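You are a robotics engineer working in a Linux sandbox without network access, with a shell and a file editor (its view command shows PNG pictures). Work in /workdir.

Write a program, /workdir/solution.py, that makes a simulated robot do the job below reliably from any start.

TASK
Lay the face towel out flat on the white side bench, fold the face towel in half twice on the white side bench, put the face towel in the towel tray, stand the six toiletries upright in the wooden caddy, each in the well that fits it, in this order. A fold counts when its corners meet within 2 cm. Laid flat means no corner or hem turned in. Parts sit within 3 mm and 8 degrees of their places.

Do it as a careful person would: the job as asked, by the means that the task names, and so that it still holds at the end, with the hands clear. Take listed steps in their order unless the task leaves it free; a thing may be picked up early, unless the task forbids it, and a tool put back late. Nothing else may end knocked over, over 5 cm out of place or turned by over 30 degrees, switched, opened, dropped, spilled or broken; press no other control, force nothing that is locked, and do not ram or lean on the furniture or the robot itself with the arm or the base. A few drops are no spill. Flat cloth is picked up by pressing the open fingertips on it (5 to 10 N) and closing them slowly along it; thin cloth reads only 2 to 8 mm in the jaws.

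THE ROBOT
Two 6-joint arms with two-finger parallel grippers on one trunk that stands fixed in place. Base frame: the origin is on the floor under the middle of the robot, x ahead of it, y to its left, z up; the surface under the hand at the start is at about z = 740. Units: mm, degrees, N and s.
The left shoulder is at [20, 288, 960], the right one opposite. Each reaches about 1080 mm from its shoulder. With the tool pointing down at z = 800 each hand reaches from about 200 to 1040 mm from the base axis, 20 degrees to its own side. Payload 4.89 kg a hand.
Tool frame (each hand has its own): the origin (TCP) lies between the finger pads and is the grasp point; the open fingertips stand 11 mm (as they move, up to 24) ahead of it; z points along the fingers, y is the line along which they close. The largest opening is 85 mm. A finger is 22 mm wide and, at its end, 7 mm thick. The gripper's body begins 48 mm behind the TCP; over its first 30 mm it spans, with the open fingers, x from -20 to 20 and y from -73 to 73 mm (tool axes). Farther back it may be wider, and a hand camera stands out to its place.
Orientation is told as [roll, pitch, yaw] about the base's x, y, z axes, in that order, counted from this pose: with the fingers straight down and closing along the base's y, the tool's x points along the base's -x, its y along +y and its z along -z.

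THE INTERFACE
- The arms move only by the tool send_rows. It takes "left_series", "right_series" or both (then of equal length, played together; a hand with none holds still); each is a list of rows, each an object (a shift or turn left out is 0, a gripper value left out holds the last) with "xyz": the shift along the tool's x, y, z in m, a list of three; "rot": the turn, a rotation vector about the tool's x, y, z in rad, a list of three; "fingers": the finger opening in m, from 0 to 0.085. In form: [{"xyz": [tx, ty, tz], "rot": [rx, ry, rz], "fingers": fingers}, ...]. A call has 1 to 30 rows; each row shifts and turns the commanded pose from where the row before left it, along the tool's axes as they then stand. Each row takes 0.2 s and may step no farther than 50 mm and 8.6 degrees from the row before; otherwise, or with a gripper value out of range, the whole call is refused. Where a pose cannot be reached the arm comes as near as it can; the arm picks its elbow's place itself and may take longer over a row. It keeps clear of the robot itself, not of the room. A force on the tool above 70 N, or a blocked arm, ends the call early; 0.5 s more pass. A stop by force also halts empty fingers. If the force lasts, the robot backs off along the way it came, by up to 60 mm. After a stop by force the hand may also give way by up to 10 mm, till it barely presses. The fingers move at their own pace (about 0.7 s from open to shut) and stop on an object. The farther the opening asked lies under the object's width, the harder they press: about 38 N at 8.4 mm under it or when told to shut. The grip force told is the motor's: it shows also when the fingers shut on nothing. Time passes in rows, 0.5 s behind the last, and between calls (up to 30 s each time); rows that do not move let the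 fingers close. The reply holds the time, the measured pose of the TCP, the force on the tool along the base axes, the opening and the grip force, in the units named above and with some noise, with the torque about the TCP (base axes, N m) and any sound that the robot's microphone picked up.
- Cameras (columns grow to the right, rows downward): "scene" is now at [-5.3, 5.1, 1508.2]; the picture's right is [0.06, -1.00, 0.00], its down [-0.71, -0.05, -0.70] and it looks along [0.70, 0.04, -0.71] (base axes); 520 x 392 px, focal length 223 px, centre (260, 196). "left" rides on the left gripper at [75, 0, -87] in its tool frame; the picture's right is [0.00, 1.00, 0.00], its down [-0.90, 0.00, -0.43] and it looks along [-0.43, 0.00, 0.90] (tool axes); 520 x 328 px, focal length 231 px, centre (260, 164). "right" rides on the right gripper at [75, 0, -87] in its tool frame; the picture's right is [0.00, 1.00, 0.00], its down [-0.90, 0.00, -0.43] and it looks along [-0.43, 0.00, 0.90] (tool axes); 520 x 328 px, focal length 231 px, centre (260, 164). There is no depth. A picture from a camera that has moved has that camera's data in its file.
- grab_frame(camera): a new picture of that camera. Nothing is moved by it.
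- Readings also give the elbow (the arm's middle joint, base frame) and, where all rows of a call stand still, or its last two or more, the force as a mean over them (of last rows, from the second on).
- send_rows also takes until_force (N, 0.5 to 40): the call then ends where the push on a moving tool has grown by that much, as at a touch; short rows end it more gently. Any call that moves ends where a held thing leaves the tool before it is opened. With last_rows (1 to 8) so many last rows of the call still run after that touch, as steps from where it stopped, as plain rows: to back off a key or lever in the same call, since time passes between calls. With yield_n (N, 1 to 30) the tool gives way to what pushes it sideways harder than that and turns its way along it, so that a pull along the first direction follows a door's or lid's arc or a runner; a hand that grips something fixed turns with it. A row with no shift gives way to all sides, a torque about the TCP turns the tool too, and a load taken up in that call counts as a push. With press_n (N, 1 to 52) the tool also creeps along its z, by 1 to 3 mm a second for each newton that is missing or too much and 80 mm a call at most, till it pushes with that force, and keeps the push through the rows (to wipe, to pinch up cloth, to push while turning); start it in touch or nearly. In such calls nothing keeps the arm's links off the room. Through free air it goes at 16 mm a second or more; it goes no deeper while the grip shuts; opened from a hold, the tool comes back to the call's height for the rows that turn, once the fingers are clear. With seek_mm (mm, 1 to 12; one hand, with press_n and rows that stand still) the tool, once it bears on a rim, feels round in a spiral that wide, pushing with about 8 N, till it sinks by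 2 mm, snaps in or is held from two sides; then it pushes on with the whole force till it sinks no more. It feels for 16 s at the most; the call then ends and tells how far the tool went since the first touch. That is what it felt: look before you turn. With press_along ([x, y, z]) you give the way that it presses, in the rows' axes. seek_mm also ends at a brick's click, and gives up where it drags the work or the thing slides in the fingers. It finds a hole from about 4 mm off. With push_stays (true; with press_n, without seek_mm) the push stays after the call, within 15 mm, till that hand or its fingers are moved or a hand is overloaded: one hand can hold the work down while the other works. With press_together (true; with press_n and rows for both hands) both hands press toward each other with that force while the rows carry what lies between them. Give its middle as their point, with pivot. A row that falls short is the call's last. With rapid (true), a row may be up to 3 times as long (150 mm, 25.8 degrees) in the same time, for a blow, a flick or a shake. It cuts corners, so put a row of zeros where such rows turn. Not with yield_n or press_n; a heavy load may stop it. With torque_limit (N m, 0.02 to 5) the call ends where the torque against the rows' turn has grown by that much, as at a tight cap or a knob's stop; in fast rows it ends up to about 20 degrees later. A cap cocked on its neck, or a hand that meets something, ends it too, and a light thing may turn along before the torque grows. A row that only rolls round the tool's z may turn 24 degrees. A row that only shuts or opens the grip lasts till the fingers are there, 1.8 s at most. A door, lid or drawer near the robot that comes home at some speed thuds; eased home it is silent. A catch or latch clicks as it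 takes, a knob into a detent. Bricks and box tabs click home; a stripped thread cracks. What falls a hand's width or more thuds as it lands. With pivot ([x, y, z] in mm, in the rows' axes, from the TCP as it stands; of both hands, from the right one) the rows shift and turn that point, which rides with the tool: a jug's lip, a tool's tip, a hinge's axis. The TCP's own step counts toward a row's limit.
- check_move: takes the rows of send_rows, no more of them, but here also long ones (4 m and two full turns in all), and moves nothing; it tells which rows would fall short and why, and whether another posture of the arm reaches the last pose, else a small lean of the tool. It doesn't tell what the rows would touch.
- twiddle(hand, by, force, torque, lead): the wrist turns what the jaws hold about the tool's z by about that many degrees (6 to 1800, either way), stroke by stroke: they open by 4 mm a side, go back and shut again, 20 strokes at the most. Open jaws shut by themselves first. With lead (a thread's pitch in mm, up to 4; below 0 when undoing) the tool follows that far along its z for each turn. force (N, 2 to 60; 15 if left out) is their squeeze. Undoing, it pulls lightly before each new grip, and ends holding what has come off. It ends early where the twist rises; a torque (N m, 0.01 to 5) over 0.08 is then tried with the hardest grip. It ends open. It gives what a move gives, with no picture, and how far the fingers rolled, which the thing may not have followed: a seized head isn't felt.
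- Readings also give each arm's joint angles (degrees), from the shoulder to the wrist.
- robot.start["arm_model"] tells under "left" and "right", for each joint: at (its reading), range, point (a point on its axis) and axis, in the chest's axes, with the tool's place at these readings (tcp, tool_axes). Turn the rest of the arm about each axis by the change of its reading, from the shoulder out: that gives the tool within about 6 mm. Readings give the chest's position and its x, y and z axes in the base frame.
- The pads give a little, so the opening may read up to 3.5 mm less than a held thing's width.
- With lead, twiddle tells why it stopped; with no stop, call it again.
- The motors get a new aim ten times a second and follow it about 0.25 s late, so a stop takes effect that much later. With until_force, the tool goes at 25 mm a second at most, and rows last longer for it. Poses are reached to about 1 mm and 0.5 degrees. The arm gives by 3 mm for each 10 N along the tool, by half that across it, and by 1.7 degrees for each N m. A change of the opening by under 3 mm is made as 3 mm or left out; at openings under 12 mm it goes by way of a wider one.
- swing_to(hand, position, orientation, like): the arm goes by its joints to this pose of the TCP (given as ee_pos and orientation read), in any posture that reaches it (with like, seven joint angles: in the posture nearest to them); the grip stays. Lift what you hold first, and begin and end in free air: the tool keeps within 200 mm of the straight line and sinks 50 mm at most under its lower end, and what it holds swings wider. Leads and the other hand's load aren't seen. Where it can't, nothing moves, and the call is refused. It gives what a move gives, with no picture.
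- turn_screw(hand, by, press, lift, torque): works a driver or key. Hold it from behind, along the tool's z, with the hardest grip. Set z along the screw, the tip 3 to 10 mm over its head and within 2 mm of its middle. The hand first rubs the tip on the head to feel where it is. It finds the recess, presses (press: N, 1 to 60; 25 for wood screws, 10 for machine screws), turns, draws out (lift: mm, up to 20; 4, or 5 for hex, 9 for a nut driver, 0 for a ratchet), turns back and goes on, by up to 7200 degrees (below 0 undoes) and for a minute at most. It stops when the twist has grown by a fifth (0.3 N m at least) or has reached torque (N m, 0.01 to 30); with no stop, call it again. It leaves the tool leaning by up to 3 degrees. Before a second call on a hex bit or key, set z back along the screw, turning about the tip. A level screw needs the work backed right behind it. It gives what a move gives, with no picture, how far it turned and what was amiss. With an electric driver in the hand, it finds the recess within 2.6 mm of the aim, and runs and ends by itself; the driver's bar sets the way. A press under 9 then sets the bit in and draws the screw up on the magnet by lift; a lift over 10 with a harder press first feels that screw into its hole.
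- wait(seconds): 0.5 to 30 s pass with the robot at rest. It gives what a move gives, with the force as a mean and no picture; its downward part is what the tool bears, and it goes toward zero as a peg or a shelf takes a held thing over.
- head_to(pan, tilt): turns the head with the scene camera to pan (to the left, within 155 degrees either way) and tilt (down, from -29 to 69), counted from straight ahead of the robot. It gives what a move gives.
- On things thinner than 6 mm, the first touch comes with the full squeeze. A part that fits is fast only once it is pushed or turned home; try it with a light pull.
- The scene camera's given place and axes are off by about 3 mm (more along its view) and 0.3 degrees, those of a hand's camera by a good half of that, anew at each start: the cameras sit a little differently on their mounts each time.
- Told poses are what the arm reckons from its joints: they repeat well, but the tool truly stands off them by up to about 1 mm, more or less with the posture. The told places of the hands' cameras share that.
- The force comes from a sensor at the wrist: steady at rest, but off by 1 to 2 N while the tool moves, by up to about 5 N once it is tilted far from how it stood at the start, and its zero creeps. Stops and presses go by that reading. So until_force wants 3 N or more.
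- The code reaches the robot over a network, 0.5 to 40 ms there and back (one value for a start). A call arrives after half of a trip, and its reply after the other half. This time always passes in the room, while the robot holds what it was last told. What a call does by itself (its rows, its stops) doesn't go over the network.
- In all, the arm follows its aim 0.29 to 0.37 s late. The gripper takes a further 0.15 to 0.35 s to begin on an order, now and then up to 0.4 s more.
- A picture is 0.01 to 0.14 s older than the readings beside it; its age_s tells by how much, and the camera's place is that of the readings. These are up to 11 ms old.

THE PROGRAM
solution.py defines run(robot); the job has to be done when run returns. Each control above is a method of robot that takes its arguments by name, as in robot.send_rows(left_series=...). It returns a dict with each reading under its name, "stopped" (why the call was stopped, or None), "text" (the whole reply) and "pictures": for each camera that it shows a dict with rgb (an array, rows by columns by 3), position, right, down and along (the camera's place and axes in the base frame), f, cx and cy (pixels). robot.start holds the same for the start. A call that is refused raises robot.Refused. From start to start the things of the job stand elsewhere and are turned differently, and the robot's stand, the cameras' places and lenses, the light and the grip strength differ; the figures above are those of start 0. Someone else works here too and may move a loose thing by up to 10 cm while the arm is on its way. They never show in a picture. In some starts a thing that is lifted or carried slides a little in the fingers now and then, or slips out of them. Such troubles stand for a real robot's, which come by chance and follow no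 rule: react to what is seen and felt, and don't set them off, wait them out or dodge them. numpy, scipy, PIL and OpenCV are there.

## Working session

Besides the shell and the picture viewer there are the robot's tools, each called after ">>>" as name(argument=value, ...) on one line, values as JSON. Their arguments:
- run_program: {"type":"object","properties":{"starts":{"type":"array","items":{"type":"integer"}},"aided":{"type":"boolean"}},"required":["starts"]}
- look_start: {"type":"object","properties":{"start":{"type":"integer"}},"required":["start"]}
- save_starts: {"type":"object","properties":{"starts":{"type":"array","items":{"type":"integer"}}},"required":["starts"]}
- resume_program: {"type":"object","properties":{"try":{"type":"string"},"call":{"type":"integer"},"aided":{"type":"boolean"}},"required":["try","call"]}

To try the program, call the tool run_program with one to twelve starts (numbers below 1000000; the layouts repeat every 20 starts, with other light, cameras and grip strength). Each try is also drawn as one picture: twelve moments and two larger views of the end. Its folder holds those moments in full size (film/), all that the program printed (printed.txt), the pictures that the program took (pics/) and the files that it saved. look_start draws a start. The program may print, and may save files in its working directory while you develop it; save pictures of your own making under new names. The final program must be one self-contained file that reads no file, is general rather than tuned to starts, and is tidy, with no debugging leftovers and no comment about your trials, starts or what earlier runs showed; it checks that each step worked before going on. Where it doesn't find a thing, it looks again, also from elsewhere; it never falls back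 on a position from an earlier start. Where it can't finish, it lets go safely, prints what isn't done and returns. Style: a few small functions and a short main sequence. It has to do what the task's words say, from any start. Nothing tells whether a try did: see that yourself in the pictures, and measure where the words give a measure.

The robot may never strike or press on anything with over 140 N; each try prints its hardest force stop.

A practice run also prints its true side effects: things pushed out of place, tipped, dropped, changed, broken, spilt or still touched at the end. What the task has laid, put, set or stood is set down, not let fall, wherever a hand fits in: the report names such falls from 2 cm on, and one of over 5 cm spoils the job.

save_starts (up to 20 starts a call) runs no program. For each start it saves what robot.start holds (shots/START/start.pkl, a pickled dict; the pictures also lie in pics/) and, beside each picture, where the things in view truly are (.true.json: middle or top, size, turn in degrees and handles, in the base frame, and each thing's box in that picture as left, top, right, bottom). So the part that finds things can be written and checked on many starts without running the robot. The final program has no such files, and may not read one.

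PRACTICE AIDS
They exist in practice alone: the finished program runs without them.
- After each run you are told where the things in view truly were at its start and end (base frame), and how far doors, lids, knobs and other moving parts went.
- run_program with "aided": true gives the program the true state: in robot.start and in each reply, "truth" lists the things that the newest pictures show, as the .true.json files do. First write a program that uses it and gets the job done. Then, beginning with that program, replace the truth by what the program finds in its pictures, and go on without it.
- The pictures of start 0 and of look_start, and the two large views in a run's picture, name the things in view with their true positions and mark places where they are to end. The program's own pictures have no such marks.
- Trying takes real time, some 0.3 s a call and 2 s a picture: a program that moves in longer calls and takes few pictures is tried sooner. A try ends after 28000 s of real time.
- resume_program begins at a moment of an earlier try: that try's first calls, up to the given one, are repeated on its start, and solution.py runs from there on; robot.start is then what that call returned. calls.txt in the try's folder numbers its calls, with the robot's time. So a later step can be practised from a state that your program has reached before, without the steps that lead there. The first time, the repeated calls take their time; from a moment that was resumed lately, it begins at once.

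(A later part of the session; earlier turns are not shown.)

>>> resume_program(try="065_start119", call=128, aided=true)

```text
start 119: the program ran to its end; ended at 215 s after 10 calls; force stops 0; side effects: none; picture: runs/071_start119/film.png
truly, at the start (base frame, mm): face towel middle [765.0, 71.0, 765.0], its own corners [[869.0, 120.0, 744.0], [766.0, 39.0, 743.0], [812.0, 10.0, 749.0], [678.0, 178.0, 770.0]], 23% lying open; white side bench top [747.0, 40.0, 740.0], turned 90.0 degrees; towel tray top [777.0, 300.0, 744.0], turned -85.0 degrees; wooden caddy middle [828.0, -260.0, 751.0], turned -90.0 degrees; toner bottle middle [782.0, -404.0, 782.0], turned 18.0 degrees; face oil bottle middle [663.0, -301.0, 777.0], turned -178.0 degrees; mask brush middle [933.0, -290.0, 779.0], turned -51.0 degrees; mask jar middle [571.0, -351.0, 758.0], turned -107.0 degrees; wrapped face soap middle [714.0, -168.0, 759.0], turned -97.0 degrees; balm stick middle [564.0, -221.0, 767.0], turned -25.0 degrees; pink pyjama shorts middle [621.0, -566.0, 781.0], its own corners (two of the hem, then the upper outer ends) [[577.0, -551.0, 745.0], [585.0, -662.0, 746.0], [698.0, -666.0, 745.0], [721.0, -537.0, 747.0]], the middle of its top edge [649.0, -632.0, 745.0], 17% lying open; washing basket middle [625.0, -586.0, 780.0], turned -90.0 degrees; towel tray middle [777.0, 300.0, 751.0], turned -85.0 degrees
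truly, at the end (base frame, mm): face towel middle [609.0, 184.0, 753.0], its own corners [[536.0, 254.0, 749.0], [538.0, 263.0, 755.0], [532.0, 257.0, 762.0], [531.0, 257.0, 743.0]], 27% lying open; white side bench top [747.0, 40.0, 740.0], turned 90.0 degrees; wooden caddy middle [828.0, -260.0, 751.0], turned -90.0 degrees; toner bottle middle [782.0, -404.0, 782.0], turned 18.0 degrees; face oil bottle middle [663.0, -301.0, 777.0], turned -178.0 degrees; mask brush middle [933.0, -290.0, 779.0], turned -51.0 degrees; mask jar middle [571.0, -351.0, 758.0], turned -107.0 degrees; wrapped face soap middle [714.0, -168.0, 759.0], turned -97.0 degrees; balm stick middle [564.0, -221.0, 767.0], turned -25.0 degrees; pink pyjama shorts middle [621.0, -566.0, 781.0], its own corners (two of the hem, then the upper outer ends) [[577.0, -551.0, 745.0], [585.0, -662.0, 746.0], [698.0, -666.0, 745.0], [721.0, -537.0, 747.0]], the middle of its top edge [649.0, -632.0, 745.0], 17% lying open; washing basket middle [625.0, -586.0, 780.0], turned -90.0 degrees; towel tray middle [872.0, 427.0, 751.0], turned -90.0 degrees
truly, parts that move: light switch rocker turns from -7 (shut) to 7 (open) degrees: 7 at the start, 7 to 7 on the way, 7 at the end
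```

```bash
cd /workdir; ls; wc -l src/*; cat dev/build.sh
```

```text
__pycache__
dev
pics
runs
shots
solution.py
src
src_016
src_019
src_035
src_040
src_041
src_060
start0
v
   86 src/s0_head.py
  149 src/s1_robot.py
  190 src/s2_vision.py
  262 src/s3_things.py
  412 src/s4_towel.py
  125 src/s5_fold.py
  290 src/s6_toiletries.py
   35 src/s9_main.py
 1549 total
#!/bin/bash
# build.sh [main.py]   : development build with tracing;  build.sh final : stripped build
cd /workdir
if [ "$1" = final ]; then cat src/s[0-9]*.py | grep -v '#dbg$' > solution.py
else cat src/s[0-9]*.py dev/dbg.py ${1:+dev/$1} > solution.py; fi
python3 -m py_compile solution.py && wc -l solution.py
```

```bash
cd /workdir; cat src/s0_head.py src/s1_robot.py src/s2_vision.py
```

```text
"""Lays the face towel flat, folds it twice, puts it in the tray, then fills the caddy.

Lengths are in mm, angles in degrees, places in the robot's base frame.
A pose is [x, y, z, roll, pitch, yaw].
"""
import copy
import functools
import itertools
from collections import namedtuple

import cv2
import numpy as np
from scipy.ndimage import gaussian_filter1d, maximum_filter1d
from scipy.spatial.transform import Rotation

TOP = 740.0
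HANDS = ('left', 'right')
SIDE = {'left': 1, 'right': -1}
SHOULDER = {hand: np.array([60.0, 420 * SIDE[hand], 960]) for hand in HANDS}


class Stuck(Exception):
    """A step cannot be finished."""


# ---------------------------------------------------------------- geometry

def unit(v):
    return np.asarray(v, float) / np.linalg.norm(v)


def heading(v):
    return np.degrees(np.arctan2(v[1], v[0]))


def toward(angle):
    return np.array([np.cos(np.radians(angle)), np.sin(np.radians(angle))])


def wrap(angle, period=360):
    return (angle + period / 2) % period - period / 2


def gap(a, b):
    return np.linalg.norm(np.subtract(a[:2], b[:2]))


def turn(pose):
    return Rotation.from_euler('xyz', pose[3:], degrees=True).as_matrix()


def tool_axes(pose):
    return turn(pose) * [-1, 1, -1]


def placed(points, pose):
    return np.asarray(points) @ turn(pose).T + pose[:3]


def upright(xy, z=TOP, yaw=0.0, pitch=0.0):
    return np.array([xy[0], xy[1], z, 0.0, pitch, yaw])


def shifted(pose, by=(0, 0), up=0.0):
    return pose + [by[0], by[1], up, 0, 0, 0]


def ring(radius, z, n=32):
    a = np.linspace(0, 2 * np.pi, n, endpoint=False)
    return np.c_[radius * np.cos(a), radius * np.sin(a), np.full(n, float(z))]


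def oblong(length, width, z, corner=0.2):
    points = ring(corner, z, 16) @ turn(upright((0, 0), yaw=11.25)).T
    return points + np.sign(points) * [length / 2 - corner, width / 2 - corner, 0]


def lathe(*profile):
    return np.vstack([ring(radius, z) for radius, z in profile])


def block(length, width, height, corner=0.2, bevel=0.0):
    return np.vstack([oblong(length - 2 * inset, width - 2 * inset, z, corner - inset)
                      for inset, z in ((bevel, 0), (0, bevel), (0, height - bevel), (bevel, height))])


# ---------------------------------------------------------------- the robot

def tip_lead(width):
    """How far the fingertips stand ahead of the TCP at this opening."""
    return np.sqrt(57.15 ** 2 - (width / 2 - 5) ** 2) - 32.6


def finger_sections(width):
    """A finger and its links in tool axes, as rows of (z, half width in x, inner y, outer y)."""
    tip, pad = tip_lead(width), width / 2
    return np.array([(tip, 11, pad, pad + 7), (tip - 20, 11, pad, pad + 11),
                     (tip - 38, 14, pad, pad + 20), (tip - 52, 20, pad - 6, pad + 31),
                     (-48, 20, 0, max(60, pad + 31)), (-90, 30, 0, max(64, pad + 28))])


def section_points(sections, side):
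    return np.array([(x, side * y, z) for z, half, inner, outer in sections
                     for x in (-half, 0, half) for y in (inner, (inner + outer) / 2, outer)])


def hand_points(width):
    """Points all over the gripper, its camera and the wrist, in tool axes."""
    sections = finger_sections(width)
    steps = np.linspace(0, len(sections) - 1, 16)
    fine = np.stack([np.interp(steps, range(len(sections)), c) for c in sections.T], 1)
    wrist = [ring(r, z, 12) for r, z in ((40, -80), (42, -130), (50, -200), (60, -290))]
    camera = [ring(r, z, 10) + [75, 0, 0] for r, z in ((15, -62), (28, -78), (28, -110))]
    return np.vstack([section_points(fine, 1), section_points(fine, -1), *wrist, *camera])


def wrist_joint(hand, pose):
    """The heading of the arm's plane, and the place of the joint behind the wrist as seen from the shoulder."""
    along = tool_axes(pose)[:, 2]
    wrist = pose[:3] - 241.8 * along - SHOULDER[hand]
    swing = heading(wrist) + SIDE[hand] * np.degrees(np.arcsin(134 / max(gap(wrist, (0, 0)), 135)))
    return swing, wrist + 100 * unit(np.cross([*toward(swing + 90), 0], along))


def wrist_points(hand, pose):
    """Points on the underside of that joint's housing, in the base frame."""
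    swing, joint = wrist_joint(hand, pose)
    points = [(x, y * SIDE[hand], -np.sqrt(60 ** 2 - x ** 2)) for x in range(-60, 61, 24) for y in range(-40, 191, 23)]
    return placed(points, np.r_[SHOULDER[hand] + joint, 0, 0, swing])


def reach_left(hand, pose):
    """How much farther the arm could stretch at this pose; below 0 it is out of reach."""
    swing, joint = wrist_joint(hand, pose)
    return -100.0 if abs(swing - pose[5]) > 165 else 810 - np.hypot(joint[:2] @ toward(swing), joint[2])


def leaned(pose, lean):
    """The pose with the tool's body leaning along a level vector, by its length in degrees."""
    tilt = Rotation.from_rotvec(np.radians([-lean[1], lean[0], 0]))
    angles = (tilt * Rotation.from_matrix(turn(pose))).as_euler('xyz', degrees=True)
    return np.r_[pose[:3], angles[:2], pose[5] + wrap(angles[2] - pose[5])]


def within_reach(hand, pose, spare=5, lean=None):
    """The pose, leaning as far as is needed to reach it: toward the shoulder, or by a share of a given lean."""
    lean = 40 * unit(SHOULDER[hand][:2] - pose[:2]) if lean is None else lean
    options = (leaned(pose, share * lean) for share in np.linspace(0, 1, 30))
    return next((p for p in options if reach_left(hand, p) >= spare), leaned(pose, lean))


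def tips_at(hand, xy, z, yaw, lean=(0, 0), width=0, extra=None):
    """The pose that has the middle between the fingertips at this place."""
    pose = within_reach(hand, leaned(upright(xy, z, yaw), lean), lean=extra)
    pose[:3] -= tool_axes(pose)[:, 2] * tip_lead(width)
    return pose


def rows_between(a, b, count):
    poses = np.linspace(a, b, count + 1)
    rows = []
    for p, q in zip(poses, poses[1:]):
        back = tool_axes(p).T
        rows.append({'xyz': (back @ (q[:3] - p[:3]) / 1000).tolist(),
                     'rot': Rotation.from_matrix(back @ tool_axes(q)).as_rotvec().tolist()})
    return rows


class Rig:
    """The robot with its newest readings and what is known of the bench."""

    def __init__(self, robot):
        self.robot = robot
        self.now = robot.start
        self.bench = None
        self.things = {}
        self.lens_offset = {}

    def pose(self, hand):
        pose = np.r_[self.now[hand + '_ee_pos'], self.now[hand + '_orientation']].astype(float)
        joints = self.now[hand + '_joint angles']
        wound = SIDE[hand] * (joints[6] - joints[0])
        pose[5] = wound + wrap(pose[5] - wound)
        return pose

    def width(self, hand):
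        return self.now[hand + '_gripper_width']

    def force(self, hand):
        return np.array(self.now[hand + '_force'], float)

    def send(self, series, **options):
        """Plays rows for one or both hands; tells why the robot stopped, if it did."""
        for first in range(0, len(next(iter(series.values()))), 30):
            self.now = self.robot.send_rows(
                **{hand + '_series': rows[first:first + 30] for hand, rows in series.items()}, **options)
            if self.now['stopped']:
                break
        return self.now['stopped']

    def move(self, ways, step=45, width=None, **options):
        """Takes each hand through its list of poses; tells whether they all arrived."""
        paths = {hand: [self.pose(hand), *way] for hand, way in ways.items()}
        legs = np.array([np.diff(path, axis=0) for path in paths.values()])
        need = np.maximum(np.linalg.norm(legs[..., :3], axis=2) / step,
                          (np.linalg.norm(legs[..., 3:5], axis=2) + abs(legs[..., 5])) / 8.4)
        counts = np.maximum(np.ceil(need.max(0)), 1).astype(int)
        series = {hand: [row for a, b, n in zip(path, path[1:], counts) for row in rows_between(a, b, n)]
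                  for hand, path in paths.items()}
        if width is not None:
            for rows in series.values():
                rows[0]['fingers'] = min(width, 85) / 1000
        stopped = self.send(series, **options)
        trace('move', stopped, {h: p[-1] for h, p in paths.items()}, {h: self.pose(h)[:3] - p[-1][:3] for h, p in paths.items()})  #dbg
        return not stopped and all(np.linalg.norm(self.pose(hand)[:3] - path[-1][:3]) < 8
                                   for hand, path in paths.items())

    def grip(self, hands, width):
        self.send({hand: [{'fingers': min(width, 85) / 1000}] for hand in hands})

    def rest(self):
        self.now = self.robot.wait(seconds=0.5)

    def look(self, camera):
        reply = self.robot.grab_frame(camera=camera)
        self.truth = reply.get('truth')  #dbg
        picture = reply['pictures'][camera]
        offset = tool_axes(self.pose(camera)) @ self.lens_offset[camera] if camera in self.lens_offset else None
        view = View(picture, self.bench, offset)
        for hand in HANDS:
            view.hide_hand(self.pose(hand), self.width(hand))
        keep(self, camera, picture, offset)  #dbg
        return view


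# ---------------------------------------------------------------- seeing

# Hue, its tolerance and least saturation, measured against the white of the bench.
COLOURS = {'teal': (178, 15, .2), 'pink': (20, 13, .2), 'lilac': (66, 20, .1), 'blue': (140, 18, .07),
           'mint': (214, 19, .07), 'yellow': (-74, 9, .12), 'wood': (-55, 10, .16),
           'tan': (-42, 12, .1), 'amber': (-21, 18, .07), 'gold': (-62, 20, .12)}
BENCH = (485, 990)
GAMMA = 2.2


class View:
    """One picture, balanced on the bench's white, with its camera."""

    def __init__(self, picture, bench, offset=None):
        self.calibrated = offset is not None
        self.eye = np.asarray(picture['position'], float) + (offset if self.calibrated else 0)
        self.axes = np.array([picture['right'], picture['down'], picture['along']], float)
        self.focal = picture['f']
        self.middle = np.array([picture['cx'], picture['cy']]) - 0.5
        self.light = cv2.GaussianBlur((np.asarray(picture['rgb'], np.float32) + 4) ** GAMMA, (0, 0), 0.7)
        light = np.log(self.light) / GAMMA
        red, green, blue = light.transpose(2, 0, 1)
        self.tone = np.dstack([red - green, blue - green, light.mean(2)])
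        self.hidden = np.zeros(red.shape, np.uint8)
        self.on_bench = self.bench_mask(bench)
        pale = (np.hypot(red - green, blue - green) < 0.25) & (self.tone[..., 2] > 4.4)
        sample = self.tone[pale & self.on_bench] if (pale & self.on_bench).sum() > 500 else self.tone[pale]
        self.tone -= np.median(sample, 0)
        self.hue = np.degrees(np.arctan2(self.tone[..., 1], self.tone[..., 0]))
        self.saturation = np.hypot(self.tone[..., 0], self.tone[..., 1])

    def pixels(self, points):
        seen = (np.asarray(points, float) - self.eye) @ self.axes.T
        return self.focal * seen[..., :2] / np.maximum(seen[..., 2:], 5) + self.middle

    def ground(self, pixels, z=TOP):
        """Where the rays through these pixels meet the level plane at z."""
        rays = (np.asarray(pixels) - self.middle) / self.focal @ self.axes[:2] + self.axes[2]
        return self.eye[:2] + rays[..., :2] * (z - self.eye[2]) / np.minimum(rays[..., 2:], -1e-3)

    def bench_mask(self, bench, z=TOP):
        if bench is None:
            return np.ones(self.hidden.shape, bool)
        grid = np.moveaxis(np.indices(self.hidden.shape)[::-1], 0, 2)
        local = (self.ground(grid, z) - bench[:2]) @ turn(bench)[:2, :2]
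        return (abs(local) < np.divide(BENCH, 2)).all(2)

    def paint(self, image, points, value=1, margin=0):
        """Fills the outline of a convex body in an image."""
        hull = cv2.convexHull(np.clip(self.pixels(points) + margin, -3000, 3000).astype(np.float32))
        return cv2.fillConvexPoly(image, np.round(hull * 16).astype(np.int32), value, shift=4)

    def hide_hand(self, pose, width):
        sections = finger_sections(width) + [1.5, 1.5, -1.5, 1.5]
        for side, k in itertools.product((1, -1), range(len(sections) - 1)):
            points = section_points(sections[k:k + 2], side) @ tool_axes(pose).T + pose[:3]
            if ((points - self.eye) @ self.axes[2]).min() > 5:
                self.paint(self.hidden, points)

    def without(self, bodies):
        """The same picture with these convex bodies counted as hidden."""
        view = copy.copy(self)
        view.hidden = self.hidden.copy()
        for points in bodies:
            view.paint(view.hidden, points + 0.08 * (points - points.mean(0)))
        return view

    @functools.lru_cache(40)
    def mask(self, colour):
        level = self.tone[..., 2]
        if colour == 'black':
            found = (level < -0.7) & (self.saturation < 0.2)
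        elif colour == 'white':
            found = (level > -0.7) & (self.saturation < 0.08)
        else:
            hue, tolerance, least = COLOURS[colour]
            found = (abs(wrap(self.hue - hue)) < tolerance) & (self.saturation > least)
        return found & (self.hidden == 0)

    def towel(self):
        """For each pixel, about the share of it that the towel fills."""
        inside = self.mask('teal')
        if not inside.any():
            return np.zeros(inside.shape, np.float32)
        tint = -self.tone[..., 0]
        excess = self.light[..., 1] * (1 - np.exp(-GAMMA * tint))
        share = np.maximum(excess / np.median(excess[inside]), tint / (0.6 * np.median(tint[inside])))
        return share * cv2.dilate(inside.astype(np.uint8), np.ones((5, 5)))


def sample(image, pixels, outside=0):
    pixels = np.asarray(pixels, np.float32)
    return cv2.remap(np.asarray(image, np.float32), pixels[..., 0], pixels[..., 1], cv2.INTER_LINEAR,
                     borderMode=cv2.BORDER_CONSTANT, borderValue=(outside,) * 4)


def near_first(view, parts, pose):
    return sorted(parts, key=lambda part: (part[0] is not None,
                                           np.linalg.norm(placed(part[1].mean(0), pose) - view.eye)))


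def edges(view, parts, pose, covered):
    """Model points on the visible outlines of convex parts, and the outlines' normals in the picture."""
    covered = covered.copy()
    points, normals = [], []
    for colour, shape in near_first(view, parts, pose):
        pixels = view.pixels(placed(shape, pose))
        loop = cv2.convexHull(pixels.astype(np.float32), returnPoints=False)[:, 0]
        loop = np.r_[loop, loop[0]]
        sides = np.diff(pixels[loop], axis=0)
        run = np.r_[0, np.cumsum(np.linalg.norm(sides, axis=1))]
        at = np.arange(1, run[-1], max(2, run[-1] / 300))
        spots = np.stack([np.interp(at, run, c) for c in shape[loop].T], 1)
        sides = sides[np.searchsorted(run, at) - 1]
        seen = sample(covered, view.pixels(placed(spots, pose))[None], 1)[0] == 0
        points.append(spots[seen])
        normals.append((sides[:, ::-1] * [1, -1] / np.linalg.norm(sides, axis=1, keepdims=True))[seen])
        if colour:
            view.paint(covered, placed(shape, pose))
    return np.vstack(points), np.vstack(normals)


def edge_offsets(view, pixels, normals, span):
    """How far along each normal the picture's edge lies, in pixels, and how clear it is (0 to 1)."""
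    steps = np.arange(-span - 1.5, span + 1.6, 0.5)
    line = sample(view.light, pixels[:, None] + normals[:, None] * steps[:, None], np.nan)
    line = line / (GAMMA * line.mean(1, keepdims=True)) @ [[2.5, 0, 1 / 3], [-2.5, -2.5, 1 / 3], [0, 2.5, 1 / 3]]
    slope = np.nan_to_num(np.linalg.norm(line[:, 2:] - line[:, :-2], axis=2))
    before, here, after = slope[:, :-2], slope[:, 1:-1], slope[:, 2:]
    peaks = (here >= before) & (here > after)
    best = np.argmax(peaks * here * np.exp(-0.5 * (steps[2:-2] / span) ** 2), 1)
    before, here, after, found = (a[np.arange(len(best)), best] for a in (before, here, after, peaks))
    fine = 0.25 * (after - before) / np.maximum(2 * here - before - after, 1e-6)
    return (steps[2:-2][best] + fine) * found, np.clip(here / 0.1 - 0.2, 0, 1) * found


def fit(views, parts, pose, free=(0, 1, 5), spans=(4, 3, 2, 2)):
    """Draws the model's outlines onto the pictures' edges; gives its pose and the share that agrees."""
    pose, free, agreed = np.array(pose, float), list(free), 0.0
    for span in spans:
        slopes, misses, weights = [], [], []
        for view in views:
            points, normals = edges(view, parts, pose, view.hidden)
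            if len(points) < 10:
                continue
            pixels = view.pixels(placed(points, pose))
            miss, weight = edge_offsets(view, pixels, normals, span)
            slopes.append(np.stack([((view.pixels(placed(points, pose + 0.1 * np.eye(6)[k])) - pixels)
                                     * normals).sum(1) / 0.1 for k in free], 1))
            misses.append(miss)
            weights.append(weight)
        if not slopes:
            return pose, 0.0
        slope, miss, clear = np.vstack(slopes), np.concatenate(misses), np.concatenate(weights)
        change = np.zeros(len(free))
        for scale in (span, span / 2, span / 4, span / 4):
            weight = clear / (1 + ((miss - slope @ change) / scale) ** 2)
            change = np.linalg.solve(slope.T * weight @ slope + 0.05 * np.eye(len(free)), slope.T @ (weight * miss))
        pose[free] += change
        agreed = np.mean((abs(miss - slope @ change) < 0.7) & (clear > 0.1))
    return pose, agreed


def match(view, parts, pose, span):
    """Slides the model's colours over the picture; gives the best place and its score (1 at best)."""
    margin = 150
    canvas = np.pad(np.zeros_like(view.hidden), margin)
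    parts = [part for part in near_first(view, parts, pose)[::-1] if part[0]]
    for k, (_, shape) in enumerate(parts):
        view.paint(canvas, placed(shape, pose), k + 1, margin)
    rim = (cv2.dilate(canvas, np.ones((7, 7))) > 0) & (canvas == 0)
    x, y, w, h = cv2.boundingRect(rim.astype(np.uint8))
    if min(w, h) < 8:
        return pose, 0.0
    drawn, rim = canvas[y:y + h, x:x + w], rim[y:y + h, x:x + w]

    def slide(mask, stencil):
        field = np.pad(mask, span + margin)[y:y + h + 2 * span, x:x + w + 2 * span]
        return cv2.matchTemplate(field.astype(np.float32), stencil.astype(np.float32), cv2.TM_CCORR)

    weights = [(0.3 if colour == 'white' else 1) * (drawn == k + 1) for k, (colour, _) in enumerate(parts)]
    score = sum(slide(view.mask(colour), weight - 0.7 * rim * (colour != 'white'))
                for (colour, _), weight in zip(parts, weights))
    score /= np.maximum(slide(view.hidden == 0, sum(weights)), max(0.6 * sum(weights).sum(), 20))
    _, best, _, where = cv2.minMaxLoc(score)
    middle = placed(parts[0][1].mean(0), pose)
    moved = view.ground(view.pixels(middle) + where - span, middle[2])
    return shifted(pose, moved - middle[:2]), best
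```

```bash
cd /workdir; cat src/s3_things.py
```

```text
# ---------------------------------------------------------------- the rigid things

# size: length, width, height; symmetry: the turn after which it looks the same (0: round);
# parts: convex bodies with their colours; well: its place in the caddy.
Model = namedtuple('Model', 'size symmetry parts well', defaults=[None])

TOILETRIES = {
    'mask jar': Model((48, 48, 36), 0, [('mint', lathe((22.6, 0), (24, 1.8), (24, 26.3))),
                                        ('white', lathe((24, 26.3), (24, 35.8)))], (-62, -27)),
    'face soap': Model((50, 22, 38), 180, [('lilac', block(49.8, 21.8, 38, 1.6, 1.2))], (6, -27)),
    'balm stick': Model((29, 29, 54), 0, [('yellow', lathe((13.9, 0), (14.5, 2), (14.5, 35.3))),
                                          ('white', lathe((14.5, 35.3), (14.5, 53.5)))], (72, -27)),
    'face oil': Model((28, 28, 75), 90, [('amber', block(27.2, 27.2, 47, 3, 2.4)),
                                         ('gold', lathe((8.6, 47), (8.6, 56))),
                                         ('black', lathe((5.6, 56), (5.6, 70.5), (2.6, 75)))], (-2, 31)),
    'mask brush': Model((22, 22, 78), 0, [('black', lathe((9.6, 0), (10.6, 0.8), (10.6, 44.4))),
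                                          ('gold', lathe((10.8, 44.4), (10.8, 54.5))),
                                          ('tan', lathe((9.5, 54.5), (12.4, 62), (12.5, 70), (10.4, 75), (4, 78)))],
                        (66, 31)),
    'toner bottle': Model((36, 36, 84), 0, [('blue', lathe((16.7, 0), (18, 1), (18, 58.1), (11.3, 66))),
                                            ('white', lathe((11, 67.7), (11, 83)))], (-68, 31)),
}
WELL_RIMS = {name: (None, (oblong(*np.add(m.size[:2], 1.9), 22) if m.symmetry else ring(m.size[0] / 2 + 1, 22))
                    + [*m.well, 0]) for name, m in TOILETRIES.items()}
MODELS = {**TOILETRIES,
          'caddy': Model((200, 118, 22), 360, [('wood', block(200, 118, 22)), *WELL_RIMS.values()]),
          'tray': Model((225, 225, 22), 90, [('pink', np.vstack([oblong(218, 218, 0, 18), oblong(224, 224, 8, 21),
                                                                 oblong(224, 224, 22, 21)]))])}


def body(name, pose):
    return placed(np.vstack([shape for _, shape in MODELS[name].parts]), pose)


def shown(view, name, pose):
    """The share of a thing's outlines that is neither hidden nor outside the picture."""
    points = np.vstack([shape[np.linspace(0, len(shape) - 1, 16).astype(int)] for _, shape in MODELS[name].parts])
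    return 1 - sample(view.hidden, view.pixels(placed(points, pose))[None], 1).mean()


def over(pose, size, xy):
    """Whether a point lies over the oblong of this size at this pose."""
    return (abs((xy[:2] - pose[:2]) @ turn(pose)[:2, :2]) < np.divide(size[:2], 2)).all()


def lies(pose):
    return abs(pose[3:5]).max() > 45


@functools.lru_cache(None)
def extent(name, roll, pitch):
    """The low and the high corner of the box around a thing that is tipped like this."""
    points = body(name, np.array([0, 0, 0, roll, pitch, 0]))
    return points.min(0), points.max(0)


def settle(view, name, pose, spans=(4, 3, 2, 2)):
    """Fits a thing near this pose; gives the pose and how well it explains the picture."""
    model = MODELS[name]
    free = [0, 1] + [5] * bool(model.symmetry or lies(pose)) + [2] * (name not in TOILETRIES and not view.calibrated)
    fitted, agreed = fit([view], model.parts, pose, free, spans)
    if abs(fitted[2] - pose[2]) > 10 or (name == 'caddy' and agreed < 0.68):
        return pose, 0.0
    score = agreed * match(view, model.parts, fitted, 1)[1]
    return np.r_[view.ground(view.pixels(fitted[:3]), pose[2]), pose[2], fitted[3:]], score


def support(rig, view, name, pixel):
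    """The height of what a thing seen at this pixel rests on: the bench or, for a toiletry, perhaps the caddy."""
    size = MODELS['caddy'].size
    raised = name in TOILETRIES and 'caddy' in rig.things and over(
        rig.things['caddy'], size, view.ground(pixel, TOP + size[2] + MODELS[name].size[1] / 2))
    return TOP + size[2] * raised


def candidates(rig, view, name, tip):
    """Rough poses of a thing that rests with this roll and pitch, one for each patch of its colours on the bench."""
    model = MODELS[name]
    yaws = range(0, 360 if any(tip) else min(model.symmetry, 180) or 1, 10)
    for colour, shape in model.parts:
        if colour in (None, 'white', 'gold'):
            continue
        found = (view.mask(colour) & view.on_bench).astype(np.uint8)
        _, _, stats, middles = cv2.connectedComponentsWithStats(found)
        for k in np.argsort(-stats[1:, 4])[:4] + 1:
            z = support(rig, view, name, middles[k]) - extent(name, *tip)[0][2]
            poses = [np.array([0, 0, z, *tip, yaw]) for yaw in yaws]
            xy = view.ground(middles[k], placed(shape.mean(0), poses[0])[2])
            area = stats[k, 4] * (np.linalg.norm(view.eye - [*xy, TOP]) / view.focal) ** 2
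            if 0.1 < area / (model.size[0] * model.size[1]) < 8:
                span = int(max(stats[k, 2:4]) / 3) + 4
                pose, score = max((match(view, model.parts, shifted(p, xy - placed(shape.mean(0), p)[:2]), span)
                                   for p in poses), key=lambda option: option[1])
                if score > 0.3:
                    yield from (pose + [0, 0, 0, 0, 0, yaw] for yaw in range(0, model.symmetry or 1, 180))


def find(rig, views, name):
    """The pose of a thing in these pictures, or None; a toiletry that is not where it was may have tipped over."""
    known = rig.things.get(name)
    options = [] if known is None else [(*settle(view, name, known), view) for view in views]
    tips, least = [(0, 0)], 0.33
    if name in TOILETRIES and (known is None or any(shown(view, name, known) > 0.8 for view in views)):
        tips += [(0, 90)] + [(90, 0)] * (MODELS[name].symmetry == 180)
    elif name in TOILETRIES:
        least = 0.55
    if max((option[1] for option in options), default=0) < 0.45:
        spans = (4, 3, 2, 2) if name in TOILETRIES else (14, 10, 7, 4, 3, 2, 2)
        options += [(*settle(view, name, pose, spans), view)
                    for view in views for tip in tips for pose in candidates(rig, view, name, tip)]
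    options = [(score - gap(pose, view.eye) / 1000, pose) for pose, score, view in options
               if score > least and over(rig.bench, BENCH, pose)
               and shown(view, name, pose) > (0.8 if name in TOILETRIES else 0.4)]
    trace('find', name, max(options, key=lambda option: option[0], default=(0, None)))  #dbg
    return max(options, key=lambda option: option[0], default=(0, None))[1]


def find_bench(views, near):
    """Looks for the bench's front and side edges around a place that is on it."""
    xs, ys = near[0] + np.arange(-500, 400, 4.0), near[1] + np.arange(-800, 800, 4.0)
    grid = np.stack(np.meshgrid(xs, ys, [TOP], indexing='ij'), -1)[:, :, 0]
    shade = sum(sample(view.mask('white') - 0.5 * (view.hidden == 0), view.pixels(grid)) for view in views)
    depth, length = BENCH[0] // 4, BENCH[1] // 4
    stencil = np.pad(np.pad(np.zeros((depth - 26, length - 12)), 6, constant_values=1), 6, constant_values=-1)[:-12]
    where = cv2.minMaxLoc(cv2.matchTemplate(shade, stencil.astype(np.float32), cv2.TM_CCORR))[3]
    rough = upright((xs[where[1] + 6] + BENCH[0] / 2 - 2, ys[where[0] + 6] + BENCH[1] / 2 - 2))
    return fit(views, [(None, oblong(*BENCH, 0))], rough, spans=(7, 4, 3, 2, 2))[0]


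def update(rig, views, names, forget=True):
    """Renews the places of things from pictures, and forgets those that are no longer there."""
    for name in names:
        known = rig.things.get(name)
        pose = find(rig, views, name)
        if pose is not None:
            rig.things[name] = pose
        elif forget and known is not None and any(shown(view, name, known) > 0.97 for view in views):
            del rig.things[name]


def lookout(rig, hand, along, across):
    """A high pose from which the hand's camera looks down on a part of the bench."""
    return within_reach(hand, upright(placed([along - 70, across, 0], rig.bench), 1080, 0, 10))


def survey(rig, names, forget=True):
    """Looks over the bench, from ever new places until all these things are known."""
    spots = [((0, 160), (0, -300)), ((60, 330), (60, -160)), ((-70, 100), (-70, -430)), ((110, 230), (110, -360))]
    for left, right in spots:
        rig.move({'left': [lookout(rig, 'left', *left)], 'right': [lookout(rig, 'right', *right)]}, width=85)
        update(rig, [rig.look(hand) for hand in HANDS], names, forget)
        if all(name in rig.things for name in names):
            return True
    return False


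def glimpse_towel(rig):
    """The towel's rough place, as the head's camera sees it."""
    for pan in (None, 0, 20, -20):
        if pan is not None:
            rig.move({hand: [upright((450, 450 * SIDE[hand]), 1100)] for hand in HANDS})
            rig.now = rig.robot.head_to(pan=pan, tilt=45)
        view = rig.look('scene')
        rows, columns = np.nonzero(cv2.erode(view.mask('teal').astype(np.uint8), np.ones((3, 3))))
        if len(rows) > 100:
            return view.ground([np.median(columns), np.median(rows)], TOP + 20)
    raise Stuck('the towel is nowhere to be seen')


def locate_bench(rig):
    """Looks down on the front of the bench that the towel lies on, until two looks agree on its place."""
    near, before = glimpse_towel(rig), None
    rig.bench = upright(near + [50, 0])
    for _ in range(5):
        rig.move({'left': [lookout(rig, 'left', -70, 200)], 'right': [lookout(rig, 'right', -70, -300)]}, width=85)
        rig.bench = find_bench([rig.look(hand) for hand in HANDS], near)
        trace('bench', rig.bench)  #dbg
        if before is not None and gap(before, rig.bench) < 12:
            return
        before = rig.bench
    raise Stuck('the edges of the bench cannot be made out')


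# ---------------------------------------------------------------- keeping clear

# The room left under a carried thing, in case it slides down in the fingers.
SLIDE = 30.0


def clearance(rig, points, leave_out=()):
    """The least distance from these points to the things, the wall and the basket beside the bench."""
    local = (points - rig.bench[:3]) @ turn(rig.bench)
    gaps = [BENCH[0] / 2 - local[:, 0], np.maximum(local[:, 1] + BENCH[1] / 2 + 20, local[:, 2] - 135)]
    for name, pose in rig.things.items():
        if name not in leave_out:
            low, high = extent(name, *pose[3:5])
            local = (points - pose[:3]) @ turn(upright(pose, yaw=pose[5]))
            aside = (np.maximum(low - local, local - high)[:, :2].max(1) if MODELS[name].symmetry or lies(pose)
                     else np.hypot(local[:, 0], local[:, 1]) - MODELS[name].size[0] / 2 - 2)
            above = local[:, 2] - high[2]
            gaps.append(np.maximum(aside, above if name in TOILETRIES else 3 * above))
    return min(g.min() for g in gaps)


def ease(rig, hand, pose, points, leave_out=()):
    """How much room there is at a pose, both to obstacles and to the end of the arm's reach."""
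    wrist = wrist_points(hand, pose)
    return min(clearance(rig, np.vstack([points @ tool_axes(pose).T + pose[:3], wrist]), leave_out),
               wrist[:, 2].min() - TOP, reach_left(hand, pose) + 5)


def travel(rig, hand, goal, width=None, load=None):
    """Takes a hand up, across and down to a goal, by the lowest route that keeps it and its load clear."""
    start, best = rig.pose(hand), (-np.inf, None)
    points = hand_points(max(rig.width(hand), width or 0))
    for pull, level in itertools.product((0, 60, 130, 200), (860, 885, 910, 935, 0)):
        ends = [shifted(p, up=max(level - p[2], 0)) for p in (start, goal)]
        inner = [shifted(p, pull * unit(SHOULDER[hand][:2] - p[:2])) for p in ends]
        way = [ends[0], *inner, ends[1]] if pull else ends
        steps = [p for a, b in zip(way, way[1:]) for p in np.linspace(a, b, int(np.linalg.norm(a - b) / 12) + 2)]
        room = min(ease(rig, hand, p, points) for p in steps)
        if load is not None:
            room = min(room, *(clearance(rig, load @ tool_axes(p).T + p[:3] - [0, 0, SLIDE]) for p in steps))
        if room > best[0] + 1:
            best = room, way
        if room >= 8:
            break
    way = [p for p, before in zip([*best[1], goal], [start, *best[1]]) if abs(p - before).max() > 0.5] or [goal]
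    trace('travel', best[0], len(way))  #dbg
    return rig.move({hand: way}, 45 if load is None else 25, width)


def park(rig, hand):
    pose = upright((500, 470 * SIDE[hand]), 1050)
    if gap(rig.pose(hand), pose) > 10:
        rig.move({hand: [pose]})


def calibrate(rig, hand, name):
    """Finds where a hand's camera really sits, by looking at the tray or the caddy from three sides."""
    local = (rig.things[name][:3] - rig.bench[:3]) @ turn(rig.bench)
    spot = placed([min(local[0], BENCH[0] / 2 - 110), local[1], 0], rig.bench)
    slopes, places = [], []
    for yaw in (-75, 0, 75):
        travel(rig, hand, within_reach(hand, upright(spot, 900 if name == 'caddy' else 950, yaw), 15), 85)
        rig.rest()
        view = rig.look(hand)
        found = find(rig, [view], name)
        if found is None:
            return False
        slopes.append(np.c_[-tool_axes(rig.pose(hand)), np.eye(3)[:, :2]])
        places.append(fit([view], MODELS[name].parts, found, (0, 1, 2, 5))[0][:3] - [0, 0, TOP])
    slopes, places = np.vstack(slopes), np.concatenate(places)
    answer = np.linalg.lstsq(slopes, places, rcond=None)[0]
    trace('calibrate', hand, answer, slopes @ answer - places)  #dbg
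    if abs(slopes @ answer - places).max() > 1.5:
        return False
    rig.lens_offset[hand] = rig.lens_offset.get(hand, 0) + answer[:3]
    rig.things[name] = upright(answer[3:], yaw=found[5])
    return True
```

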